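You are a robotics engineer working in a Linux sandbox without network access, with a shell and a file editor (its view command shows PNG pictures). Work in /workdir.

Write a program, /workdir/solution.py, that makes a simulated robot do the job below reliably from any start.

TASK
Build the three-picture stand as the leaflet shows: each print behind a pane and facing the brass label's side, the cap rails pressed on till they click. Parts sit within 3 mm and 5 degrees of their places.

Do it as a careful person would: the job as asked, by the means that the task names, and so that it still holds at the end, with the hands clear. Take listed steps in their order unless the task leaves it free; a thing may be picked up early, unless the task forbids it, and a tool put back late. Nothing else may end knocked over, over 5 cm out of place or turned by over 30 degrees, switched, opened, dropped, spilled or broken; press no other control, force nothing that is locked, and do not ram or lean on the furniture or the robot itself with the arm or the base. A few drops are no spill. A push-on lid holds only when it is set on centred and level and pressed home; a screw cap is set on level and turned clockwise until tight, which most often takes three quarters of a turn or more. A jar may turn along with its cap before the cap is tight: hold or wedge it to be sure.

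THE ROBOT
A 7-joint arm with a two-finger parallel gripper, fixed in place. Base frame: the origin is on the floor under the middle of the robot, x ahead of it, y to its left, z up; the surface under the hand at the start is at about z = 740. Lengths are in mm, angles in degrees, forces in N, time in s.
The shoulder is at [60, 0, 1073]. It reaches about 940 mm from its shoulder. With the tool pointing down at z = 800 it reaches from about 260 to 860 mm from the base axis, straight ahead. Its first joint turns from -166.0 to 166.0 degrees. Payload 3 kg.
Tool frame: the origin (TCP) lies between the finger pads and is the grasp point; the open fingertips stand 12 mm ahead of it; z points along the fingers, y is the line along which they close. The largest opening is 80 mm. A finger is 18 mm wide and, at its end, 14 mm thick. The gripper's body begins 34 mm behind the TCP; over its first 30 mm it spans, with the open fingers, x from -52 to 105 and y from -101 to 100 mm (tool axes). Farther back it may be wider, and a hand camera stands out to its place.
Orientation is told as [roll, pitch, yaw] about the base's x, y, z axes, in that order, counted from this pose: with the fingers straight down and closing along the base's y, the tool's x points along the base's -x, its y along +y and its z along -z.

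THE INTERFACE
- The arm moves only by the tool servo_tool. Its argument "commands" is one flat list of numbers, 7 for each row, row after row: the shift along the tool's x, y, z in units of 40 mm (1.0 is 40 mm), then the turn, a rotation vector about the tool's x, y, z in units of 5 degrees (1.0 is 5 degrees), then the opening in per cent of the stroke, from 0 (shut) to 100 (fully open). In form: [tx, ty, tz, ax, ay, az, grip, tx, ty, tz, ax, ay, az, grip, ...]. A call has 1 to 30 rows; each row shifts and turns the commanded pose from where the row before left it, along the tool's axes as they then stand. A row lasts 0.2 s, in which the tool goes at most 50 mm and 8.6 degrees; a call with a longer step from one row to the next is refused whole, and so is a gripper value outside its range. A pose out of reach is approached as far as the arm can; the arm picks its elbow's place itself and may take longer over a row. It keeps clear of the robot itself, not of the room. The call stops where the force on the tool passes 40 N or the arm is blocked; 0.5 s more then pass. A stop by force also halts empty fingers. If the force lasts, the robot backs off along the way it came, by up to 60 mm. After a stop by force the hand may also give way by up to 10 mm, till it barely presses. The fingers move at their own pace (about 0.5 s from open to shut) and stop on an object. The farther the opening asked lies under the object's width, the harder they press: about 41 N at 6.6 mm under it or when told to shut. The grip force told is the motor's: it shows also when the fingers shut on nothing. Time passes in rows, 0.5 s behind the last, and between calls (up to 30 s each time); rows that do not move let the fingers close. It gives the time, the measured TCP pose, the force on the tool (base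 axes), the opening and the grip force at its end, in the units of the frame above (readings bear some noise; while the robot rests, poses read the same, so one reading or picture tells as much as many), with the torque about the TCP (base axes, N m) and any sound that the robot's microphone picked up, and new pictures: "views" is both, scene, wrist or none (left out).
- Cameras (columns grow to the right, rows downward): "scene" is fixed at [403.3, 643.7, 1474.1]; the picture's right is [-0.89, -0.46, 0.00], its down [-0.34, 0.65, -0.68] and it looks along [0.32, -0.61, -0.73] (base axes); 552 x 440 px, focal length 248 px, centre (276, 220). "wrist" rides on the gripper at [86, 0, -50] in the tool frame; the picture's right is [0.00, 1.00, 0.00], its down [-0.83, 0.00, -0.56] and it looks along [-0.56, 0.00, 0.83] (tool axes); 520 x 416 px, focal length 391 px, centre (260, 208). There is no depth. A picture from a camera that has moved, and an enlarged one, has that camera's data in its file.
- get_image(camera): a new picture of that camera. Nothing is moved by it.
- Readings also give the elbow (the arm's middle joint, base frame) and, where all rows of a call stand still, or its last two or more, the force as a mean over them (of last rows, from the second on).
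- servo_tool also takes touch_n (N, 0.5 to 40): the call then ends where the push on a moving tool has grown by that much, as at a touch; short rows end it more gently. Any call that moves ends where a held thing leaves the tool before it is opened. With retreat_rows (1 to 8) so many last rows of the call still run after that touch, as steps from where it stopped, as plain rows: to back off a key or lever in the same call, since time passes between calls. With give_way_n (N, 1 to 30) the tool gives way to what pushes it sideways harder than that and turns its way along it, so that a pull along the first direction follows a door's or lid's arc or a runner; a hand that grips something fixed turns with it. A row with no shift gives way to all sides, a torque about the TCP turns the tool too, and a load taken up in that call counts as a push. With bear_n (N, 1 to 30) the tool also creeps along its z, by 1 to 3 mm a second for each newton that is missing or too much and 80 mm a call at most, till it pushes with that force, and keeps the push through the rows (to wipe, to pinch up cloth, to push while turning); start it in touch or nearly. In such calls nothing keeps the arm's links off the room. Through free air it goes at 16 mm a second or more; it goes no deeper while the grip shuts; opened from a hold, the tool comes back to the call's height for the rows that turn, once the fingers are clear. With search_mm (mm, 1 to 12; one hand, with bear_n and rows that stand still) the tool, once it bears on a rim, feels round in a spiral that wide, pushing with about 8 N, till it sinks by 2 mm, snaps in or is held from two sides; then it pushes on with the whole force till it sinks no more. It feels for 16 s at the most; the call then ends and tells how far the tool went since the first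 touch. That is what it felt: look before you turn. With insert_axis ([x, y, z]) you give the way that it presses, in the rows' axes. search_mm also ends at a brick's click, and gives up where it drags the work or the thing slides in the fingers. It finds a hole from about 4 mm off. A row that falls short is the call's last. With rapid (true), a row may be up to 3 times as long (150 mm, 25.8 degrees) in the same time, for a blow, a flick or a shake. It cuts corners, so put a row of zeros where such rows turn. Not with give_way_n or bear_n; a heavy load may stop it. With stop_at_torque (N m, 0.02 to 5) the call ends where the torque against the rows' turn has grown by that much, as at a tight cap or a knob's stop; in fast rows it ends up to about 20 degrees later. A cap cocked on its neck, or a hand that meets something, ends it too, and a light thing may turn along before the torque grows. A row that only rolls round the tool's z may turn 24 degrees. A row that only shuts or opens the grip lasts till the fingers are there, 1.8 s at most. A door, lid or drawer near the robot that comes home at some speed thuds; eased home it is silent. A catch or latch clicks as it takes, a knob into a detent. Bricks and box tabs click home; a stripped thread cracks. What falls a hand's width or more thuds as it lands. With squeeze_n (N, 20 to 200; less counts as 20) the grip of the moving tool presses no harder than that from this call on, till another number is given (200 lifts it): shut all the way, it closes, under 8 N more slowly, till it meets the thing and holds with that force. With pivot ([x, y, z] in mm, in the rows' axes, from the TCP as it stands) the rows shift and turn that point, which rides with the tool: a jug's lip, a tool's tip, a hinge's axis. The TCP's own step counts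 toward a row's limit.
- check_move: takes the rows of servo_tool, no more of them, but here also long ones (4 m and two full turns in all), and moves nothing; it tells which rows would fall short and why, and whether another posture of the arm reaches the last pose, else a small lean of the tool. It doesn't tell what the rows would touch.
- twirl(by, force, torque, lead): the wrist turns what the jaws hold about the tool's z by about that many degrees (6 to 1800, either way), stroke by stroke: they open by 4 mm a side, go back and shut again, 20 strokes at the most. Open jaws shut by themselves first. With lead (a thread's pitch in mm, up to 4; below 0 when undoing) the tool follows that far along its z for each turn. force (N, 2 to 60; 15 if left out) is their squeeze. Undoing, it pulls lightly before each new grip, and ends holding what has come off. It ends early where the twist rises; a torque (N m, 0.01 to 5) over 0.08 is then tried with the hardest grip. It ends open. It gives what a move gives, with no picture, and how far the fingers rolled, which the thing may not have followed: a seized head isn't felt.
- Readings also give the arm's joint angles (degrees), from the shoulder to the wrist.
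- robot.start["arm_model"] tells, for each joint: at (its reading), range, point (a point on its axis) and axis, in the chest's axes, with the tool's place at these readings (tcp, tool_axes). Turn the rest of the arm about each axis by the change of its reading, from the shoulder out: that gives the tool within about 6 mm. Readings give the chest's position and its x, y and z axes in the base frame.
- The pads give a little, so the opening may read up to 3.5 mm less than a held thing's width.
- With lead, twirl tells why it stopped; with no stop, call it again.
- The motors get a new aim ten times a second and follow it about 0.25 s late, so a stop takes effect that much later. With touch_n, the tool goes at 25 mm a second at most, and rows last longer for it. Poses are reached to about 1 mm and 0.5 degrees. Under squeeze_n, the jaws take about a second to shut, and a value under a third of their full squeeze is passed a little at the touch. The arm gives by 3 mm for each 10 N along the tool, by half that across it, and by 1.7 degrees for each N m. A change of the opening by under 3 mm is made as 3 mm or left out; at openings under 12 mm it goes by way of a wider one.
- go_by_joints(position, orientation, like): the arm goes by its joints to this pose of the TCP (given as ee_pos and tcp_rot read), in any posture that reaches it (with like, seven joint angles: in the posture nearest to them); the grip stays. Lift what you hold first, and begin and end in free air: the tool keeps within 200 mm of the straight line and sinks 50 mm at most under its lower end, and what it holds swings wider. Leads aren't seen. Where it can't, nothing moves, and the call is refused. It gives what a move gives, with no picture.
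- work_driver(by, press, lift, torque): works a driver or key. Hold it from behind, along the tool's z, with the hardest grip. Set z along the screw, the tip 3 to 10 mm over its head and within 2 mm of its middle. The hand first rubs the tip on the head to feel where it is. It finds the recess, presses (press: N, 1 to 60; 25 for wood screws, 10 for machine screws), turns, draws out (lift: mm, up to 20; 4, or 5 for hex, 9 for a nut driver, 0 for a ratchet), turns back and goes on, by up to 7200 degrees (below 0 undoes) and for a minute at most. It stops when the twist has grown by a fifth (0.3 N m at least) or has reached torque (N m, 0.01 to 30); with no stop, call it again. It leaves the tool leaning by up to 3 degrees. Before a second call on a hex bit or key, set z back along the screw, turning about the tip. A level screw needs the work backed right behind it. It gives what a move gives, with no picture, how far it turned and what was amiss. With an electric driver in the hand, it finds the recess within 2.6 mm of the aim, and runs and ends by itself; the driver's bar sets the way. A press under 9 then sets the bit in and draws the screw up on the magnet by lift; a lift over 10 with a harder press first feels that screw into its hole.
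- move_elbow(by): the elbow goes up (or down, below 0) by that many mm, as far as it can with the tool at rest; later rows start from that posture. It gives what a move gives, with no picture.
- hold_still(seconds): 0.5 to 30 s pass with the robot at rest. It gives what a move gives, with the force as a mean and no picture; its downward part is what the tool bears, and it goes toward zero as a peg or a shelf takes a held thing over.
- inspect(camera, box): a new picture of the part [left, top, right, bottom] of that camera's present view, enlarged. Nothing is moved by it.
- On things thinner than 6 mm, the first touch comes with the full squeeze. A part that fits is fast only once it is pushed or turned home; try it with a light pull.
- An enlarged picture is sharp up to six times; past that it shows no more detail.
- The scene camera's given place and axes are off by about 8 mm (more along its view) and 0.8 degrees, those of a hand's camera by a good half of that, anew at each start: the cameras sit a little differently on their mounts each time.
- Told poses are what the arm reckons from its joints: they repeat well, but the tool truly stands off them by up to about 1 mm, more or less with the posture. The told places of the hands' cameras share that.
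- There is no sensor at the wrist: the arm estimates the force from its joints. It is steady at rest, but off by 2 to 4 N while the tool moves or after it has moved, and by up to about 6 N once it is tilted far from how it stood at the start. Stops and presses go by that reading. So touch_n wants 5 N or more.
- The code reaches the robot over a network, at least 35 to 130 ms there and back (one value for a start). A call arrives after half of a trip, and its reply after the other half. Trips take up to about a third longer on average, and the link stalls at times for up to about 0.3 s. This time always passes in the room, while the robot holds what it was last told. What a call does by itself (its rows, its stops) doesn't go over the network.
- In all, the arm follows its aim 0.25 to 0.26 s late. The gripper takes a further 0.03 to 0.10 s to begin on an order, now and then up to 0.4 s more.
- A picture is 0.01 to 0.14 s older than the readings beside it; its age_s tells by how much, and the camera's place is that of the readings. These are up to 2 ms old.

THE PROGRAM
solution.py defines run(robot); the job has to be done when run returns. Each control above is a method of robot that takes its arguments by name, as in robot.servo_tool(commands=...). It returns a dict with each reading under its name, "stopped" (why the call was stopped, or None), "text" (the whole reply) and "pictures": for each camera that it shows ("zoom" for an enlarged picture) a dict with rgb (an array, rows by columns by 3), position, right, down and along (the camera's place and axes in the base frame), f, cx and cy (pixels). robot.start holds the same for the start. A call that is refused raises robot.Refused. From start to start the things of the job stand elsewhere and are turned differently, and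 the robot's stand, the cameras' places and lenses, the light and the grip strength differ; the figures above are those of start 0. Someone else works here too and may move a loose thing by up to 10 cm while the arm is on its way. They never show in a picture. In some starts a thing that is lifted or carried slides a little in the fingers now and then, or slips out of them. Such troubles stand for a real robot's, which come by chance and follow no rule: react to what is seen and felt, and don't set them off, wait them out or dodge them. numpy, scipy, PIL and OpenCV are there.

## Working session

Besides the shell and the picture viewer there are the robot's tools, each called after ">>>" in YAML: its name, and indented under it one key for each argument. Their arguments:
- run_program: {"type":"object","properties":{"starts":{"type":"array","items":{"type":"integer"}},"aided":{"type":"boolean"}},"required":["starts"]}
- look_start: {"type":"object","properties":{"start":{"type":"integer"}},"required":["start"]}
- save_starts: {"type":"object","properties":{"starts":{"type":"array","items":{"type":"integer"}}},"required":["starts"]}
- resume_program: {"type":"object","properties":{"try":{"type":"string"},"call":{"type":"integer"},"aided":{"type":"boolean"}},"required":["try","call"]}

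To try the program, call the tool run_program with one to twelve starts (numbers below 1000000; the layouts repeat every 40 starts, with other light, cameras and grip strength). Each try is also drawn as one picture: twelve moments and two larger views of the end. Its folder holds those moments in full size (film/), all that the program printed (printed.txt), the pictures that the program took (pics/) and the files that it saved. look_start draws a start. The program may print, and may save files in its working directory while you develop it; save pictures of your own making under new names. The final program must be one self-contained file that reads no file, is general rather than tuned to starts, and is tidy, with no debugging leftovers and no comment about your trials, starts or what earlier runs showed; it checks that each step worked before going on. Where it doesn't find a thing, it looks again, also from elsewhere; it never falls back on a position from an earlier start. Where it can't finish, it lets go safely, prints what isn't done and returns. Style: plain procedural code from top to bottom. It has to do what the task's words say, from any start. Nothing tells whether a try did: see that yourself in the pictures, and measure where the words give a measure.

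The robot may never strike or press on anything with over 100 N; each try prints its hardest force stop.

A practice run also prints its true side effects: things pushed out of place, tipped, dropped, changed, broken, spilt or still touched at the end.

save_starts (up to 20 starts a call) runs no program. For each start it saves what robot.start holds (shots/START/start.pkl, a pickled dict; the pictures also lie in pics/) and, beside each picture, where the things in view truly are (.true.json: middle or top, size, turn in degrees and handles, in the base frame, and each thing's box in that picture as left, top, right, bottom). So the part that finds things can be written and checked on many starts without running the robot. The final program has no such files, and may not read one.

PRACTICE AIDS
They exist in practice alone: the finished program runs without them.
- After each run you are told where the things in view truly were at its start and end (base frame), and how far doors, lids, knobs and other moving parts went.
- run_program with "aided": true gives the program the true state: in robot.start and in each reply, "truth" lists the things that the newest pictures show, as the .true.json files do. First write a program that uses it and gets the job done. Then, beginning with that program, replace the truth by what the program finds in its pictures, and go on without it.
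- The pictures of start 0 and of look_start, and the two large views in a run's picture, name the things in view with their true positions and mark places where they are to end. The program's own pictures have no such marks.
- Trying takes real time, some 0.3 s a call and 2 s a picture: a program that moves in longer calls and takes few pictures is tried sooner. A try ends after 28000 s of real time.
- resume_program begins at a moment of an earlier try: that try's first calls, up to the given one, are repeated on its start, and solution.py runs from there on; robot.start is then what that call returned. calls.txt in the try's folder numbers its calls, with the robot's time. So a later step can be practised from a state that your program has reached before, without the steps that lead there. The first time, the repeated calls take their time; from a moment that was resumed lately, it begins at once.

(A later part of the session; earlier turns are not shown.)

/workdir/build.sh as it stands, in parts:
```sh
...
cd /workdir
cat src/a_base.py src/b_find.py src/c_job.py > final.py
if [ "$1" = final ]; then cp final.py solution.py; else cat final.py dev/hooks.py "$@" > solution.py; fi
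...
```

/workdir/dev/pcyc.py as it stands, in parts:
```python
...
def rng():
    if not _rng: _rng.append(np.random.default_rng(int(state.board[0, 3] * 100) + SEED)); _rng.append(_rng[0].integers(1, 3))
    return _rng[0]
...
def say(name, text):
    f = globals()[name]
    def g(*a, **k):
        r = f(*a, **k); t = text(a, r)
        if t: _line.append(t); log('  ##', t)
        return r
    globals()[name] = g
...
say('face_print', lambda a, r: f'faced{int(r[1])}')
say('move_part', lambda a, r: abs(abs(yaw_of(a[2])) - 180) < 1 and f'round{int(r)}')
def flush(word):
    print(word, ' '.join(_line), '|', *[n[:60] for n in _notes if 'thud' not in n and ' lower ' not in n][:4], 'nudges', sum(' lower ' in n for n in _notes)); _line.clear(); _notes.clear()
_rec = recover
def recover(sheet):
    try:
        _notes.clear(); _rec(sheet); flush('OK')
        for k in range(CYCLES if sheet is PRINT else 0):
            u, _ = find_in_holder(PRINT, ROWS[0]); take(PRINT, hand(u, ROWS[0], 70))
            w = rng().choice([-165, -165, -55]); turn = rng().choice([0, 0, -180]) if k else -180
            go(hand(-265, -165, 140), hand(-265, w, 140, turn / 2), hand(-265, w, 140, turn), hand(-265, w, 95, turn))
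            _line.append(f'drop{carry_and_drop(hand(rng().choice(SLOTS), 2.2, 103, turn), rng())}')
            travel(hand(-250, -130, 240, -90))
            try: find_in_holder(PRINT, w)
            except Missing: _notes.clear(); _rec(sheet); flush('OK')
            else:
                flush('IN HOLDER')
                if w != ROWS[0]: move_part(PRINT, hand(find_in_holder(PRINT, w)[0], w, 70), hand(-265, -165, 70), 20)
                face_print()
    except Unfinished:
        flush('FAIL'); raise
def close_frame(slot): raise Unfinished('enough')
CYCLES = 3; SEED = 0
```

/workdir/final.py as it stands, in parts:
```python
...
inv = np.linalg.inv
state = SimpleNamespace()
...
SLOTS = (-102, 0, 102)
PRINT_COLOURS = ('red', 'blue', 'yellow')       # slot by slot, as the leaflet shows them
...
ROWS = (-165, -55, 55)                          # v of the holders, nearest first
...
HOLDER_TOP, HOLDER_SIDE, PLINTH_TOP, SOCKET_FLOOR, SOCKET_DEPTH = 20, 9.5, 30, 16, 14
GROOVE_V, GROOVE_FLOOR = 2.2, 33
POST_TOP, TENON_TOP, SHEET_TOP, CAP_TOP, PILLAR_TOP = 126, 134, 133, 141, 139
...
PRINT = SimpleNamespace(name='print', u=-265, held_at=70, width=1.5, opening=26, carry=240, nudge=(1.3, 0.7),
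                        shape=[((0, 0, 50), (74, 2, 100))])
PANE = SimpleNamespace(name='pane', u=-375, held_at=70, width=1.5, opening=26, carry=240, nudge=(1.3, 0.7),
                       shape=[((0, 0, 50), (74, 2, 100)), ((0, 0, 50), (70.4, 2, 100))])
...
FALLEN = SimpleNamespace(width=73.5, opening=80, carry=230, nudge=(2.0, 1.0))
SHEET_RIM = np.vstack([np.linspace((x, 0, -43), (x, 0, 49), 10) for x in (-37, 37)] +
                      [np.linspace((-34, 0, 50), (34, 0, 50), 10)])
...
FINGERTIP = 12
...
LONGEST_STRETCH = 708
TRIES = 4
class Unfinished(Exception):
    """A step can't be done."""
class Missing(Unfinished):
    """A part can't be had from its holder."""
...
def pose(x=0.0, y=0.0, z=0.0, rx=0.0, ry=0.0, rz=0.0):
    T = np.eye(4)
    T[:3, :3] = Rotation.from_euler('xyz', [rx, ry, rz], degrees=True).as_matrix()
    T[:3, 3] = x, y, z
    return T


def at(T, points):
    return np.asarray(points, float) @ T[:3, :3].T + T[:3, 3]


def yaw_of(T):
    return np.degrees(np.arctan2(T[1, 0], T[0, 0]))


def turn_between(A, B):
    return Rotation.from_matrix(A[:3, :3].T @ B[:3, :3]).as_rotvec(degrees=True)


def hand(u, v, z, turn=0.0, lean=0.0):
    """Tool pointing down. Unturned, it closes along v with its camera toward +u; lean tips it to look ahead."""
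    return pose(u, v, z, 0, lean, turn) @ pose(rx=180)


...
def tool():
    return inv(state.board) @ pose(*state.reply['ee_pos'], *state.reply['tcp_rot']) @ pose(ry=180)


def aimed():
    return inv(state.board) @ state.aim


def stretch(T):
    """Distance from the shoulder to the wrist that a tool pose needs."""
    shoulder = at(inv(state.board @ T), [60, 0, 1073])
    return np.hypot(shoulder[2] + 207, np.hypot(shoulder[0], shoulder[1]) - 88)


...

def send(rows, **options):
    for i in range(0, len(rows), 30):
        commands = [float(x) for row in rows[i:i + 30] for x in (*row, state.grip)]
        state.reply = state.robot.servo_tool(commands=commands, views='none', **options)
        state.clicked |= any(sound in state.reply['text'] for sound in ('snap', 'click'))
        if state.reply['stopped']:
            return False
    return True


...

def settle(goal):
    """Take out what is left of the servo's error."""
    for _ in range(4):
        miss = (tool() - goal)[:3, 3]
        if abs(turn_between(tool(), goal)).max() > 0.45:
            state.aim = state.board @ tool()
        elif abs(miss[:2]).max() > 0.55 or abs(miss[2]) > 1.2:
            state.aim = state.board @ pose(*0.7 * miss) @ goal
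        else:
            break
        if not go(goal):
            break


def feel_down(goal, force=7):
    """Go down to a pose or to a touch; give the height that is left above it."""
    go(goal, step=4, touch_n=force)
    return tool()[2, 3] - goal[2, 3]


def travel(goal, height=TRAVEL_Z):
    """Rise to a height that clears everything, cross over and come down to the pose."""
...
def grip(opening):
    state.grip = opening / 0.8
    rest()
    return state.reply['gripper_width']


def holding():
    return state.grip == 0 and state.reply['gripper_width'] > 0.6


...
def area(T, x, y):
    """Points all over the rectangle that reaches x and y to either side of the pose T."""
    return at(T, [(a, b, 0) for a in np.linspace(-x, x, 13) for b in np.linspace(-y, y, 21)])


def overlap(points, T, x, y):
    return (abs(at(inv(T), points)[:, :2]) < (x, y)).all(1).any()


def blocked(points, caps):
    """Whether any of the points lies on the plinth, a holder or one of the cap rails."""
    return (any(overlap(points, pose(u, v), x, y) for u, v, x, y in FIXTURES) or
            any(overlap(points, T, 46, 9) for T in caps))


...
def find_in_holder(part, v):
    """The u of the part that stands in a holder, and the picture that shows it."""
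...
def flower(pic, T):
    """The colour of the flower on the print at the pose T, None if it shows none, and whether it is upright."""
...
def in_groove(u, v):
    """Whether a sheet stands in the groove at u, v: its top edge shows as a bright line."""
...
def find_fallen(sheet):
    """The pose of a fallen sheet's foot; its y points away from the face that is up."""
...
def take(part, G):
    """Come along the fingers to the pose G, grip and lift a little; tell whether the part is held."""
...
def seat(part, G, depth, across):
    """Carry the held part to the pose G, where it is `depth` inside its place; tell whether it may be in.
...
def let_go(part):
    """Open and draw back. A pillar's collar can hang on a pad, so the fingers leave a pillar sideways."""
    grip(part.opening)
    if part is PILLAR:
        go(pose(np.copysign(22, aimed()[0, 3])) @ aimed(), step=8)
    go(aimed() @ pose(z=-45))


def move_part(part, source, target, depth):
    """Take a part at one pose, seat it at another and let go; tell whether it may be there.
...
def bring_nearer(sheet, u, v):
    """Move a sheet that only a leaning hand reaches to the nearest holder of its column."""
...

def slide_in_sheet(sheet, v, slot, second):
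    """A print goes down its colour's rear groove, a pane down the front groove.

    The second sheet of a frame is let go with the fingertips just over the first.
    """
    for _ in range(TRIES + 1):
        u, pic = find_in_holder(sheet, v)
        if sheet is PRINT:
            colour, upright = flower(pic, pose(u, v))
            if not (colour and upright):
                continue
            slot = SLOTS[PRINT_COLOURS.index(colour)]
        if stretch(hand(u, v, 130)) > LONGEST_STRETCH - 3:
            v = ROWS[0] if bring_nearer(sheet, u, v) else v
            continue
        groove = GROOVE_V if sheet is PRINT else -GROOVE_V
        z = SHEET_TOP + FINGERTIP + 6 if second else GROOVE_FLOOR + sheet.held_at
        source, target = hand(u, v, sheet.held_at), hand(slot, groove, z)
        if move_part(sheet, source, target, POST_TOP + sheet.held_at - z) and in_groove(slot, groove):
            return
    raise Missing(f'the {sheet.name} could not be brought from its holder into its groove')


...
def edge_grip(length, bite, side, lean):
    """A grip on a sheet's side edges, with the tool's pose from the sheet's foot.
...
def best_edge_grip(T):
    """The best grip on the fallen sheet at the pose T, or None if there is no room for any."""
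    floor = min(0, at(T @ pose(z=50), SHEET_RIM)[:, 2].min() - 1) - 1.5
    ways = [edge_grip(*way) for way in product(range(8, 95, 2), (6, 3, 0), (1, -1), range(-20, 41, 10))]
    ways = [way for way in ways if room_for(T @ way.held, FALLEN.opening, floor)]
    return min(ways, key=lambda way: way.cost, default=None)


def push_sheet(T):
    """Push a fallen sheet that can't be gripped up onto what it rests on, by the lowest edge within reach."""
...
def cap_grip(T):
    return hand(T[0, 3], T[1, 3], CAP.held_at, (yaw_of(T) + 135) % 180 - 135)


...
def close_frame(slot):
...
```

```bash
cd /workdir && cp good_v6.py solution.py; for r in 015_start6 030_start18 031_start6 033_start46 039_start26 040_start86 052_start126 106_start206 087_start144 090_start140 098_start148; do echo "== $r"; grep -B2 -A2 "out of reach" runs/$r/log.txt | cut -c1-190 | head -14; done
```

```text
== 015_start6
[3]    !! ["out of reach, approached as far as the arm can: row 10 (row 10: the arm would meet the robot's body; short by 20.0 mm and 8.0 degrees)"]
[8]    !! ["out of reach, approached as far as the arm can: row 3 (row 3: the arm would meet the robot's body; short by 18.0 mm and 0.0 degrees)"]
[12] 0 0.0 0.0 0.0 0.0 None None None [268.7  10.7 -73.4] 0
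== 030_start18
[0 #1]       !! ['out of reach, approached as far as the arm can: row 12 (row 12: the arm would meet the rob']
[6 #4]       !! ['out of reach, approached as far as the arm can: row 2 (row 2: the arm would meet the robot']
[9 #7]       !! ['out of reach, approached as far as the arm can: row 2 (row 2: the arm would meet the robot']
[12 #10]       !! ['out of reach, approached as far as the arm can: row 2 (row 2: the arm would meet the robot']
== 031_start6
[230 #140]    slide_in_sheet -265 55 -> None 
[230 #140] >> slide_in_sheet -375 -165 -102
[230 #141]       !! ['out of reach, approached as far as the arm can: row 15 (row 15: the arm would meet the rob']
[235 #143]    match_edges [-375. -165.    0.    0.    0.    0.] -> ([-374.9 -162.3    0.     0.     0.    -0.4], 0.60) d016 truth acrylic pane [-375.2 -164.6   49.7    0.1    2. ]
[247 #150]    take sheet [-374.9 -165.    70.    -0.     0.     0. ] -> True tool [-375.  -165.3   94.6   -0.     0.1    0.1] F [ 1.6 -0.3 -1.8] w 1.6
== 033_start46
[223 #136]    slide_in_sheet -265 55 -> None 
[223 #136] >> slide_in_sheet -375 -165 -102
[223 #137]       !! ['out of reach, approached as far as the arm can: row 15 (row 15: the arm would meet the rob']
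[229 #139]    match_edges [-375. -165.    0.    0.    0.    0.] -> ([-374.9 -161.9    0.     0.     0.     0. ], 0.51) d016 truth acrylic pane [-375.3 -164.2   50.6    0.     2. ]
[239 #145]    take sheet [-374.9 -165.    70.    -0.     0.     0. ] -> True tool [-375.1 -165.5   95.3   -0.1    0.1    0.1] F [-1.  -0.4 -0.6] w 1.6
== 039_start26
[1055 #420]    match_edges [-273.6  -55.1    0.     0.     0.   -15. ] -> ([-272.5  -61.6    0.     0.     0.   -13.3], 0.27) d052 truth acrylic pane [-99.3  -2.5  83.3  -0.    0. ]
[1055 #420]    match_edges [-19.2 -58.6   0.    0.    0.   -5. ] -> ([-15.2 -57.8   0.    0.    0.    1.7], 0.64) d052 truth cap rail [-14.5 -57.7   7.3   2.    0. ]
[1063 #425]       !! ['out of reach, approached as far as the arm can: row 6 (row 6: joint 1 at its end (1 is at ']
[1065 #426]       !! ['out of reach, approached as far as the arm can: row 1 (row 1: joint 1 at its end (1 is at ']
[1066 #427]       !! ['out of reach, approached as far as the arm can: row 1 (row 1: joint 1 at its end (1 is at ']
[1067 #428]       !! ['out of reach, approached as far as the arm can: row 1 (row 1: joint 1 at its end (1 is at ']
[1067 #429]       !! ['out of reach, approached as far as the arm can: row 1 (row 1: joint 1 at its end (1 is at ']
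== 040_start86
[222 #136]    slide_in_sheet print 55 -> None 
[222 #136] >> slide_in_sheet pane -165 -102
[222 #137]       !! ['out of reach, approached as far as the arm can: row 15 (row 15: the arm would meet the rob']
[227 #139]    match_edges [-375. -165.    0.    0.    0.    0.] -> ([-374.3 -163.3    0.     0.     0.    -0.2], 0.55) 
[238 #145]    take pane [-374.3 -165.    70.    -0.     0.     0. ] -> True tool [-373.8 -165.4   95.    -0.     0.    -0. ] F [1.1 0.1 0.1] w 1.5
== 052_start126
[230 #152]    slide_in_sheet print 55 -> None 
[230 #152] >> slide_in_sheet pane -165 -102
[230 #154]       !! ['out of reach, approached as far as the arm can: row 14 (row 14: the arm would meet the rob']
[237 #156]    match_edges [-375. -165.    0.    0.    0.    0.] -> ([-374.5 -161.1    0.     0.     0.     0.2], 0.61) d016 truth acrylic pane [-374.7 -162.9   49.9   -0.1    2. ]
[247 #162]    take pane [-374.5 -165.    70.    -0.     0.     0. ] -> True tool [-374.5 -164.6   95.4    0.2    0.4    0.1] F [ 0.1 -0.  -3.4] w 1.4
== 106_start206
[236 #168]    slide_in_sheet print 55 -> None 
[236 #168] >> slide_in_sheet pane -165 -102
[237 #170]       !! ['out of reach, approached as far as the arm can: row 15 (row 15: the arm would meet the rob']
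[244 #172]    match_edges [-375. -165.    0.    0.    0.    0.] -> ([-374.9 -162.5    0.     0.     0.     0.3], 0.63) 
[254 #177]    take pane [-374.9 -165.    70.    -0.     0.     0. ] -> True tool [-374.9 -165.4   95.1   -0.4    0.1    0. ] F [-0.1 -0.2 -1.2] w 1.5
== 087_start144
[928 #349]    match_edges [-375. -165.    0.    0.    0.    0.] -> ([-376.5 -163.2    0.     0.     0.     0.4], 0.58) d045 truth acrylic pane [-376.5 -164.8   49.9   -0.     1. ]
[938 #354]    take pane [-376.5 -165.    70.    -0.     0.     0. ] -> True tool [-375.9 -165.1   94.4   -0.    -0.1   -0.1] F [ 0.6 -0.2  0.8] w 1.5
[940 #356]       !! ['out of reach, approached as far as the arm can: row 3 (row 3: the arm is stretched; short ']
[941 #357]       !! ['heard: thud']
[957 #368] fit [-370.9  -63.9   21. ] foot 87 yaw -2.6 tilt 90.3 roll 0.1 0.65 [array([-370.8,  -64.4,   20.9,   -3. ,   90. ])]
== 090_start140
[670 #204] fit [-500.3 -206.2   23. ] foot -101 yaw -0.5 tilt 134.1 roll 11.0 0.08 [array([-510. , -209.3,   -8.1,  -89.8,   90. ])]
[684 #214] fit [-101.   155.7   37.7] foot 74 yaw -11.8 tilt 60.6 roll -7.7 0.21 [array([-510. , -209.3,   -8.1,  -89.8,   90. ])]
[689 #218]       !! ['out of reach, approached as far as the arm can: row 8 (row 8: the arm is stretched; short ']
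[696 #223] fit [-117.9   85.    20. ] foot 92 yaw -1.1 tilt 52.6 roll 4.1 0.02 [array([-510. , -209.3,   -8.1,  -89.8,   90. ])]
[711 #233] fit [-505.9 -191.2   28.5] foot -87 yaw 0.5 tilt 152.3 roll -1.1 0.31 [array([-510. , -209.3,   -8.1,  -89.8,   90. ])]
== 098_start148
[681 #207] NO GRIP
[706 #221] fit [-452.9  -22.     6.8] foot 5 yaw -85.4 tilt 107.9 roll -0.1 0.76 [array([-452.5,  -20.9,    7.8,  -85. ,  107. ])]
[710 #225]       !! ['out of reach, approached as far as the arm can: row 7 (row 7: the arm is stretched; short ']
[718 #230] fit [-453.4  -22.2    6.7] foot 5 yaw -85.2 tilt 107.7 roll -0.1 0.72 [array([-452.5,  -20.9,    7.8,  -85. ,  107. ])]
[718 #230] grip (16, -20, 1, False) [-420.9  -19.4   22.1   -0.1    2.3    4.8]
```

```bash
cd /workdir && cat > dev/reach.py <<'EOF'


def run(robot):
    import time
    print([(j['range']) for j in robot.start['arm_model']['joints']] if 'joints' in robot.start['arm_model'] else robot.start['arm_model'])
    def call(rows):
        t = time.time()
        r = robot.check_move(commands=[float(x) for row in rows for x in (*row, 100)])
        print({k: v for k, v in r.items() if k != 'pictures'}, round(time.time() - t, 2))
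    call([[0, 0, -3, 0, 0, 0]])
    call([[0, 0, -3, 0, 0, 0], [-16, 0, 0, 0, 0, 0], [6, 0, 0, 0, 0, 0]])
    call([[0, 0, -3, 0, 0, 0], [0, 0, 0, 0, 0, 34], [0, 0, 0, 0, 0, 20]])
    call([[0, 0, -3, 0, 0, 0], [0, 0, 0, 0, 0, -34], [0, 0, 0, 0, 0, -20]])
    call([[0, 0, -3, 0, 0, 0], [3, 2, 0, 0, 0, 18], [0, 0, 2, 0, 0, 0]])
EOF
cat good_v6.py dev/reach.py > solution.py; sed -n '/^def room_for/,/^def cap_grip/p' src/c_job.py
```

```text
def room_for(G, opening, floor):
    """Whether the gripper at the pose G is in reach, above the floor and clear of the holders and the stand."""
    points = np.vstack([area(G @ pose(0, side * (opening / 2 + 8), FINGERTIP), 9, 8) for side in (-1, 1)] +
                       [area(G @ pose(z=-31), 34, 102), area(G @ pose(27, 0, -31), 81, 31)])
    height = points[:, 2]
    return not (height.min() < floor or blocked(points[height < HOLDER_TOP + 1], []) or
                overlap(points[height < PLINTH_TOP + 1], np.eye(4), 186, 44) or
                overlap(points[height < CAP_TOP + 10], np.eye(4), 155, 17) or
                G[2, 2] > -0.85 or abs(yaw_of(G)) > 140 or stretch(pose(z=30) @ G) > LONGEST_STRETCH)


def edge_grip(length, bite, side, lean):
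    """A grip on a sheet's side edges, with the tool's pose from the sheet's foot.

    It is `length` from the foot, reaches `bite` past the sheet and leans toward its top. The side is 1 if the
    hand's camera is toward the foot, else -1. A good grip is firm and high enough to stand the sheet up.
    """
    held = hand(0, 0, length, -90 * side, (90 - lean) * side) @ pose(z=bite + 1 - FINGERTIP)
    good = 70 < length < 90 and bite > 3 and lean > -20
    cost = abs(length - 80) / 8 + abs(lean - 30 * good) / 10 - 2 * bite - side - 5 * good
    return SimpleNamespace(length=length, side=side, lean=lean, held=held, good=good, cost=cost)


def best_edge_grip(T):
    """The best grip on the fallen sheet at the pose T, or None if there is no room for any."""
    floor = min(0, at(T @ pose(z=50), SHEET_RIM)[:, 2].min() - 1) - 1.5
    ways = [edge_grip(*way) for way in product(range(8, 95, 2), (6, 3, 0), (1, -1), range(-20, 41, 10))]
    ways = [way for way in ways if room_for(T @ way.held, FALLEN.opening, floor)]
    return min(ways, key=lambda way: way.cost, default=None)


def push_sheet(T):
    """Push a fallen sheet that can't be gripped up onto what it rests on, by the lowest edge within reach."""
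    middle = at(T, [0, 0, 50])
    edges = sorted(at(T, [(-37, 0, 50), (37, 0, 50), (0, 0, 0), (0, 0, 100)]), key=lambda edge: edge[2])
    for edge, turn in product(edges, (0, 180)):
        line = pose(*edge[:2], rz=np.degrees(np.arctan2(*(middle - edge)[1::-1])))
        start, end = (hand(*at(line, [x, 0, FINGERTIP]), yaw_of(line) + turn) for x in (-16, 13))
        if room_for(start, 0, -1) and room_for(end, 0, -1):
            state.grip = 0
            travel(pose(z=35) @ start)
            if feel_down(pose(z=-12) @ start) < 15:
                go(pose(*(end - start)[:3, 3]) @ aimed(), step=4, touch_n=15)
            return go(pose(z=45) @ aimed())
    raise Unfinished('the fingers find no room beside the fallen sheet')


def stand_up(sheet, way):
    """Turn the held sheet upright and stand it in its near holder; tell whether it went in.

    The hand tips as far as it can. For the rest, the sheet turns in the fingers with its foot against the holder.
    """
    foot, tilt = pose(sheet.u, ROWS[0] + HOLDER_SIDE + 1, HOLDER_TOP / 2), way.lean - 52
    arc = [at(foot @ pose(rx=tilt * part), [0, 0, way.length]) for part in np.linspace(1, 0, 8)]
    swing = [pose(*point - arc[0]) @ foot @ pose(rx=tilt) @ way.held for point in arc]
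    travel(pose(0, 6, 30) @ swing[0], FALLEN.carry)
    go(pose(y=6) @ swing[0], *swing, step=4, touch_n=20)
    go(pose(y=20) @ aimed(), step=10)
    # Off the holder, the pads spring back a little.
    held = inv(foot @ pose(y=-3.3, rx=-3)) @ swing[-1]
    if holding() and seat(FALLEN, pose(sheet.u, ROWS[0]) @ held, HOLDER_TOP, 5):
        let_go(FALLEN)
        return True
    if holding():
        raise Unfinished(f'the fallen {sheet.name} does not go into the near holder')
    return False


def lay_down(way):
    """Lay the held sheet across the two near holders, where there is room for a good grip."""
    middle = pose((PRINT.u + PANE.u) / 2, ROWS[0], HOLDER_TOP + 3, -90, 0, 90 * way.side)
    G = middle @ pose(z=-50) @ way.held
    travel(pose(z=25) @ G)
    feel_down(G)
    let_go(FALLEN)


def face_print():
    """Turn the print in the near holder round if it shows its back; give its pose and whether it is upright."""
    v = ROWS[0]
    for _ in range(TRIES):
        u, pic = find_in_holder(PRINT, v)
        colour, upright = flower(pic, pose(u, v))
        if colour:
            return pose(u, v), upright
        move_part(PRINT, hand(u, v, PRINT.held_at, -1), hand(PRINT.u, v, PRINT.held_at, -180), HOLDER_TOP)
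    raise Unfinished('the print could not be turned to show its flower')


def recover(sheet):
    """Bring a fallen sheet back into its near holder.

    After a poor grip, or if it is a print and comes to stand on its head, it is laid down and taken afresh.
    """
    unturned = hand(-250, -130, FALLEN.carry)
    for _ in range(2 * TRIES):
        T = find_fallen(sheet)
        way = best_edge_grip(T)
        if way is None:
            push_sheet(T)
            continue
        taken = take(FALLEN, T @ way.held)
        travel(unturned, FALLEN.carry)
        if taken and way.good and stand_up(sheet, way):
            travel(unturned)
            T, upright = face_print() if sheet is PRINT else (T, True)
            if upright:
                return
            way = edge_grip(70, 6, 1, 40)
            take(FALLEN, T @ way.held)
            travel(unturned, FALLEN.carry)
        if holding():
            lay_down(way)
        travel(unturned)
    raise Unfinished(f'the fallen {sheet.name} could not be picked up')


def slide_in_sheets():
    """First the prints, then the panes. A sheet that has fallen is fetched last, when the holders are empty."""
    waiting = [(PRINT, v, None, False) for v in ROWS] + [(PANE, v, slot, False) for v, slot in zip(ROWS, SLOTS)]
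    for _ in range(len(waiting) + TRIES):
        sheet, v, slot, fallen = waiting.pop(0)
        try:
            if fallen:
                recover(sheet)
            slide_in_sheet(sheet, v, slot, second=fallen or sheet is PANE)
        except Missing:
            waiting.append((sheet, ROWS[0], slot, True))
        if not waiting:
            return
    raise Unfinished('the sheets could not be brought into their grooves')


def cap_grip(T):
```

>>> run_program:
  starts: [0]
  aided: true

```text
start 0: the program ran to its end; ended at 0 s after 5 calls; force stops 0; side effects: none; picture: runs/112_start0/film.png
truly, at the start (base frame, mm): grooved gilt frame middle [737.0, -180.0, 808.0], turned -90.0 degrees; red flower print middle [628.0, 350.0, 799.0], turned -90.0 degrees; acrylic pane middle [738.0, 460.0, 799.0], turned -90.0 degrees; grooved gilt frame middle [627.0, -180.0, 808.0], turned -90.0 degrees; blue flower print middle [518.0, 350.0, 799.0], turned -90.0 degrees; acrylic pane middle [628.0, 460.0, 799.0], turned -90.0 degrees; grooved gilt frame middle [517.0, -180.0, 808.0], turned -90.0 degrees; yellow flower print middle [738.0, 350.0, 799.0], turned -90.0 degrees; acrylic pane middle [518.0, 460.0, 799.0], turned -90.0 degrees; brass pillar middle [707.0, -290.0, 810.0], turned -90.0 degrees; brass pillar middle [607.0, -290.0, 810.0], turned -90.0 degrees; cap rail middle [528.0, 216.0, 756.0], turned 107.0 degrees; cap rail middle [539.0, 64.0, 756.0], turned 57.0 degrees; cap rail middle [532.0, -58.0, 756.0], turned -38.0 degrees; mantel job board middle [627.0, 85.0, 754.0], turned -90.0 degrees; walnut plinth middle [682.0, 85.0, 764.0], turned -90.0 degrees
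truly, at the end (base frame, mm): grooved gilt frame middle [737.0, -180.0, 808.0], turned -90.0 degrees; red flower print middle [628.0, 350.0, 799.0], turned -90.0 degrees; acrylic pane middle [738.0, 460.0, 799.0], turned -90.0 degrees; grooved gilt frame middle [627.0, -180.0, 808.0], turned -90.0 degrees; blue flower print middle [518.0, 350.0, 799.0], turned -90.0 degrees; acrylic pane middle [628.0, 460.0, 799.0], turned -90.0 degrees; grooved gilt frame middle [517.0, -180.0, 808.0], turned -90.0 degrees; yellow flower print middle [738.0, 350.0, 799.0], turned -90.0 degrees; acrylic pane middle [518.0, 460.0, 799.0], turned -90.0 degrees; brass pillar middle [707.0, -290.0, 810.0], turned -90.0 degrees; brass pillar middle [607.0, -290.0, 810.0], turned -90.0 degrees; cap rail middle [528.0, 216.0, 756.0], turned 107.0 degrees; cap rail middle [539.0, 64.0, 756.0], turned 57.0 degrees; cap rail middle [532.0, -58.0, 756.0], turned -38.0 degrees; mantel job board middle [627.0, 85.0, 754.0], turned -90.0 degrees; walnut plinth middle [682.0, 85.0, 764.0], turned -90.0 degrees
.0], 'size': [372.0, 88.0, 31.0], 'yaw': -90.0, 'tilt': 0, 'foot_top_z': [749.0, 780.0]}]} 1.21
{'stopped': None, 'text': 'every row is in reach', 'every row is in reach': '', 'truth': [{'name': 'grooved gilt frame', 'centre': [737.0, -180.0, 808.0], 'size': [92.0, 18.0, 118.0], 'yaw': -90.0, 'tilt': 0, 'foot_top_z': [749.0, 867.0]}, {'name': 'red flower print', 'centre': [628.0, 350.0, 799.0], 'size': [74.0, 2.0, 100.0], 'yaw': -90.0, 'tilt': 2, 'foot_top_z': [749.0, 849.0]}, {'name': 'acrylic pane', 'centre': [738.0, 460.0, 799.0], 'size': [74.0, 2.0, 100.0], 'yaw': -90.0, 'tilt': 2, 'foot_top_z': [749.0, 849.0]}, {'name': 'grooved gilt frame', 'centre': [627.0, -180.0, 808.0], 'size': [92.0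, 18.0, 118.0], 'yaw': -90.0, 'tilt': 0, 'foot_top_z': [749.0, 867.0]}, {'name': 'blue flower print', 'centre': [518.0, 350.0, 799.0], 'size': [74.0, 2.0, 100.0], 'yaw': -90.0, 'tilt': 2, 'foot_top_z': [749.0, 849.0]}, {'name': 'acrylic pane', 'centre': [628.0, 460.0, 799.0], 'size': [74.0, 2.0, 100.0], 'yaw': -90.0, 'tilt': 2, 'foot_top_z': [749.0, 849.0]}, {'name': 'grooved gilt frame', 'centre': [517.0, -180.0, 808.0], 'size': [92.0, 18.0, 118.0], 'yaw': -90.0, 'tilt': 0, 'foot_top_z': [749.0, 867.0]}, {'name': 'yellow flower print', 'centre': [738.0, 350.0, 799.0], 'size': [74.0, 2.0, 100.0], 'yaw': -90.0, 'tilt': 2, 'foot_top_z': [749.0, 849.0]}, {'name': 'acrylic pane', 'centre': [518.0, 460.0, 799.0], 'size': [74.0, 2.0, 100.0], 'yaw': -90.0, 'tilt': 2, 'foot_top_z': [749.0, 849.0]}, {'name': 'brass pillar', 'centre': [707.0, -290.0, 810.0], 'size': [18.0, 18.0, 123.0], 'yaw': -90.0, 'tilt': 0, 'foot_top_z': [749.0, 872.0]}, {'name': 'brass pillar', 'centre': [607.0, -290.0, 810.0], 'size': [18.0, 18.0, 123.0], 'yaw': -90.0, 'tilt': 0, 'foot_top_z': [749.0, 872.0]}, {'name': 'cap rail', 'centre': [528.0, 216.0, 756.0], 'size': [92.0, 18.0, 15.0], 'yaw': 107.0, 'tilt': 0, 'foot_top_z': [749.0, 764.0]}, {'name': 'cap rail', 'centre': [539.0, 64.0, 756.0], 'size': [92.0, 18.0, 15.0], 'yaw': 57.0, 'tilt': 0, 'foot_top_z': [749.0, 764.0]}, {'name': 'cap rail', 'centre': [532.0, -58.0, 756.0], 'size': [92.0, 18.0, 15.0], 'yaw': -38.0, 'tilt': 0, 'foot_top_z': [749.0, 764.0]}, {'name': 'mantel job board', 'centre': [627.0, 85.0, 754.0], 'size': [860.0, 330.0, 29.0], 'yaw': -90.0, 'tilt': 0, 'foot_top_z': [740.0, 769.0]}, {'name': 'walnut plinth', 'centre': [682.0, 85.0, 764.0], 'size': [372.0, 88.0, 31.0], 'yaw': -90.0, 'tilt': 0, 'foot_top_z': [749.0, 780.0]}]} 0.24
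```

```bash
cd /workdir && cp good_v6.py solution.py; sed "s/'truth'.*}/}/" runs/112_start0/printed.txt | cut -c1-900
```

```text
{'at': [16.71, -22.0, -43.06, 144.09, -18.49, 53.82, -13.06], 'range': [[-164.0, 164.0], [-99.0, 99.0], [-164.0, 164.0], [6.0, 174.0], [-164.0, 164.0], [-33.0, 179.0], [-209.0, 119.0]], 'point': [[60.0, 0.0, 0.0], [60.0, 0.0, 0.0], [-53.4, -34.0, 293.0], [16.3, -71.9, 315.6], [357.4, -177.8, 152.0], [357.4, -177.8, 152.0], [443.1, -197.6, 45.0]], 'axis': [[0.0, 0.0, 1.0], [-0.2875, 0.9578, 0.0], [-0.3588, -0.1077, 0.9272], [0.3963, 0.8818, 0.2558], [0.7863, -0.1822, -0.5904], [0.2256, 0.9742, -0.0001], [0.0, -0.0001, -1.0]], 'slides': [False, False, False, False, False, False, False], 'tcp': [443.1, -197.7, -55.0], 'tool_axes': [[-1.0, -0.0004, 0.0], [-0.0004, 1.0, -0.0001], [0.0, -0.0001, -1.0]]}
{'stopped': None, 'text': 'every row is in reach', 'every row is in reach': '', } 0.16
{'stopped': None, 'text': 'would fall short: row 2, 3 (row 2: the arm is stretched; short by 296.0 mm and 0.0 degrees; no clear posture reaches the last pose from here; it does with the tool turned by [0.0, -30.0, 0.0] degrees about the base axes)', 'would fall short': 'row 2, 3 (row 2: the arm is stretched; short by 296.0 mm and 0.0 degrees; no clear posture reaches the last pose from here; it does with the tool turned by [0.0, -30.0, 0.0] degrees about the base axes)', } 0.75
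{'stopped': None, 'text': 'would fall short: row 3 (row 3: joint 2, 7 at its end (1 is at the shoulder); short by 2.0 mm and 64.0 degrees; another posture of the arm reaches the last pose)', 'would fall short': 'row 3 (row 3: joint 2, 7 at its end (1 is at the shoulder); short by 2.0 mm and 64.0 degrees; another posture of the arm reaches the last pose)', } 0.97
{'stopped': None, 'text': 'would fall short: row 3 (row 3: joint 2, 7 at its end (1 is at the shoulder); short by 1.0 mm and 29.0 degrees; another posture of the arm reaches the last pose)', 'would fall short': 'row 3 (row 3: joint 2, 7 at its end (1 is at the shoulder); short by 1.0 mm and 29.0 degrees; another posture of the arm reaches the last pose)', } 1.21
{'stopped': None, 'text': 'every row is in reach', 'every row is in reach': '', } 0.24
```

```bash
cd /workdir && cp -r src src_v7a && python3 - <<'EOF'
import re
a = open('src/a_base.py').read()
old = a[a.index('def send(rows'):a.index('def settle(goal)')]
new = '''def rows_through(goals, step, turn_step):
    """The servo's rows that lead from the present aim through the poses in straight lines."""
    rows = []
    for A, B in zip([aimed(), *goals], goals):
        shift, turn = at(inv(A), B[:3, 3]), turn_between(A, B)
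        n = int(max(1, np.ceil(np.linalg.norm(shift) / step), np.ceil(np.linalg.norm(turn) / turn_step)))
        rows += [np.r_[Rotation.from_rotvec(-turn * i / n, degrees=True).apply(shift) / 40, turn / 5] / n
                 for i in range(n)]
    return rows


def commands(rows):
    return [float(x) for row in rows for x in (*row, state.grip)]


def send(rows, **options):
    for i in range(0, len(rows), 30):
        state.reply = state.robot.servo_tool(commands=commands(rows[i:i + 30]), views='none', **options)
        state.clicked |= any(sound in state.reply['text'] for sound in ('snap', 'click'))
        if state.reply['stopped'] or 'out of reach' in state.reply['text']:
            return False
    return True


def rest():
    send([np.zeros(6)] * 2)


def in_reach(*goals):
    return 'fall short' not in state.robot.check_move(commands=commands(rows_through(goals, 1000, 180)))['text']


def go(*goals, step=40.0, **options):
    """Move through the poses in straight lines; tell whether the last one was reached."""
    *_, before, aim = aimed(), *goals
    arrived = send(rows_through(goals, step, 8), **options)
    touched = 'as much as was asked' in (state.reply['stopped'] or '')
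    if touched and abs(turn_between(tool(), aim)).max() < 3:
        line = (aim - before)[:3, 3]
        aim = pose(*line * ((tool() - aim)[:3, 3] @ line) / (line @ line)) @ aim
    elif not arrived:
        aim = tool()
    state.aim = state.board @ aim
    return arrived


'''
open('src/a_base.py', 'w').write(a.replace(old, new))

c = open('src/c_job.py').read()
old = c[c.index('def slide_in_sheet(sheet'):c.index('def edge_grip(')]
new = '''def slide_in_sheet(sheet, v, slot):
    """A print goes down its colour's rear groove, a pane is let go in the front groove just over it; give the slot."""
    for _ in range(TRIES + 1):
        u, pic = find_in_holder(sheet, v)
        if sheet is PRINT:
            colour, upright = flower(pic, pose(u, v))
            if not (colour and upright):
                continue
            slot = SLOTS[PRINT_COLOURS.index(colour)]
        if stretch(hand(u, v, 130)) > LONGEST_STRETCH - 3:
            v = ROWS[0] if bring_nearer(sheet, u, v) else v
            continue
        target = (hand(slot, GROOVE_V, GROOVE_FLOOR + sheet.held_at) if sheet is PRINT else
                  hand(slot, -GROOVE_V, SHEET_TOP + FINGERTIP + 6))
        depth = POST_TOP + sheet.held_at - target[2, 3]
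        if move_part(sheet, hand(u, v, sheet.held_at), target, depth) and in_groove(*target[:2, 3]):
            return slot
    raise Missing(f'the {sheet.name} could not be brought from its holder into its groove')


def room_for(G, opening, floor):
    """Whether the gripper at the pose G is above the floor and clear of the holders, their panes and the stand."""
    points = np.vstack([area(G @ pose(0, side * (opening / 2 + 8), FINGERTIP), 9, 8) for side in (-1, 1)] +
                       [area(G @ pose(z=-31), 34, 102), area(G @ pose(27, 0, -31), 81, 31)])
    height = points[:, 2]
    return not (height.min() < floor or blocked(points[height < HOLDER_TOP + 1], []) or
                any(overlap(points[height < 110], pose(PANE.u, v), 50, 25) for v in state.panes_left) or
                overlap(points[height < PLINTH_TOP + 1], np.eye(4), 186, 44) or
                overlap(points[height < CAP_TOP + 10], np.eye(4), 155, 17) or
                G[2, 2] > -0.85 or abs(yaw_of(G)) > 140 or stretch(pose(z=30) @ G) > LONGEST_STRETCH)


'''
c = c.replace(old, new)
old = c[c.index('def best_edge_grip('):c.index('def push_sheet(')]
new = '''def best_edge_grip(T):
    """The best grip on the fallen sheet at the pose T that has room and is in reach, or None."""
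    floor = min(0, at(T @ pose(z=50), SHEET_RIM)[:, 2].min() - 1) - 1.5
    ways = [edge_grip(*way) for way in product(range(8, 95, 2), (6, 3, 0), (1, -1), range(-20, 41, 10))]
    too_far = set()
    for way in sorted(ways, key=lambda way: way.cost):
        G = T @ way.held
        if (way.side, way.lean) not in too_far and room_for(G, FALLEN.opening, floor):
            if in_reach(G @ pose(z=-45), G):
                return way
            too_far.add((way.side, way.lean))
    return None


'''
c = c.replace(old, new)
old = c[c.index('def stand_up('):c.index('def cap_grip(')]
new = '''def turn_back():
    """Bring the wrist to the middle of its range, so that the next turn goes the right way round."""
    travel(hand(-250, -130, FALLEN.carry), FALLEN.carry)


def into_holder(sheet, held):
    """Stand a sheet in its near holder, with the tool at the pose `held` from its foot; tell whether it may be in."""
    inside = holding() and seat(FALLEN, pose(sheet.u, ROWS[0]) @ held, HOLDER_TOP, 5)
    if holding() and not inside:
        raise Unfinished(f'the fallen {sheet.name} does not go into the near holder')
    let_go(FALLEN)
    turn_back()
    return inside


def stand_up(sheet, way):
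    """Turn the held sheet upright and stand it in its near holder; tell whether it may be in.

    The hand tips as far as it can. For the rest, the sheet turns in the fingers with its foot against the holder.
    """
    foot, tilt = pose(sheet.u, ROWS[0] + HOLDER_SIDE + 1, HOLDER_TOP / 2), way.lean - 52
    arc = [at(foot @ pose(rx=tilt * part), [0, 0, way.length]) for part in np.linspace(1, 0, 8)]
    swing = [pose(*point - arc[0]) @ foot @ pose(rx=tilt) @ way.held for point in arc]
    travel(pose(0, 6, 30) @ swing[0], FALLEN.carry)
    go(pose(y=6) @ swing[0], *swing, step=4, touch_n=20)
    go(pose(y=20) @ aimed(), step=10)
    # Off the holder, the pads spring back a little.
    return into_holder(sheet, inv(foot @ pose(y=-3.3, rx=-3)) @ swing[-1])


def lay_down(way):
    """Lay the held sheet across the two near holders, where there is room for a good grip."""
    middle = pose((PRINT.u + PANE.u) / 2, ROWS[0], HOLDER_TOP + 3, -90, 0, 90 * way.side)
    G = middle @ pose(z=-50) @ way.held
    travel(pose(z=25) @ G)
    feel_down(G)
    let_go(FALLEN)
    turn_back()


def face_print():
    """Turn the print in the near holder round if it shows its back; give its pose and whether it is upright."""
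    v = ROWS[0]
    for _ in range(TRIES):
        u, pic = find_in_holder(PRINT, v)
        colour, upright = flower(pic, pose(u, v))
        if colour:
            return pose(u, v), upright
        if take(FALLEN, hand(u, v, PRINT.held_at, -90)):
            turn_back()
            into_holder(PRINT, hand(0, 0, PRINT.held_at, 90))
    raise Unfinished('the print could not be turned to show its flower')


def recover(sheet):
    """Bring a fallen sheet back into its near holder.

    After a poor grip, or if it is a print and comes to stand on its head, it is laid down and taken afresh.
    """
    for _ in range(2 * TRIES):
        T = find_fallen(sheet)
        way = best_edge_grip(T)
        if way is None:
            push_sheet(T)
            continue
        taken = take(FALLEN, T @ way.held)
        turn_back()
        if taken and way.good and stand_up(sheet, way):
            T, upright = face_print() if sheet is PRINT else (T, True)
            if upright:
                return
            way = edge_grip(70, 6, 1, 40)
            take(FALLEN, T @ way.held)
            turn_back()
        if holding():
            lay_down(way)
    raise Unfinished(f'the fallen {sheet.name} could not be picked up')


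def slide_in_sheets():
    """First the prints, then a pane for each. A sheet that has fallen waits till the others are out of the way."""
    waiting, fallen, state.panes_left = [(PRINT, v, None) for v in ROWS], [], list(ROWS)
    for _ in range(2 * len(SLOTS) + TRIES):
        sheet, v, slot = (waiting or fallen).pop(0)
        try:
            if v is None:
                recover(sheet)
                v = ROWS[0]
            slot = slide_in_sheet(sheet, v, slot)
            if sheet is PRINT:
                waiting.append((PANE, state.panes_left.pop(0), slot))
        except Missing:
            fallen.append((sheet, None, slot))
        if not (waiting or fallen):
            return
    raise Unfinished('the sheets could not be brought into their grooves')


'''
c = c.replace(old, new)
open('src/c_job.py', 'w').write(c)

p = open('dev/pcyc.py').read()
p = p.replace("turn = rng().choice([0, 0, -180]) if k else -180", "turn = 0")
p = p.replace("say('move_part', lambda a, r: abs(abs(yaw_of(a[2])) - 180) < 1 and f'round{int(r)}')", "say('into_holder', lambda a, r: abs(yaw_of(a[1]) - 90) < 1 and abs(a[1][2, 2]) > .999 and f'round{int(r)}')\nsay('in_reach', lambda a, r: not r and 'far')\nsay('push_sheet', lambda a, r: 'pushed')")
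p = p.replace("def close_frame(slot): raise Unfinished('enough')\nCYCLES = 3; SEED = 0", "_close = close_frame\ndef close_frame(slot):\n    if ENOUGH: raise Unfinished('enough')\n    _close(slot)\nCYCLES = 2; SEED = 0; ENOUGH = True")
p = p.replace("if 'thud' not in n and ' lower ' not in n][:4]", "if 'thud' not in n and ' lower ' not in n and 'would meet' not in n and 'take False' not in n and 'out of reach' not in n][:3], 'oor', sum('out of reach' in n for n in _notes)")
open('dev/pcyc.py', 'w').write(p)
EOF
./build.sh dev/pcyc.py; awk 'length > 120' final.py
```

```text
1055 final.py
```

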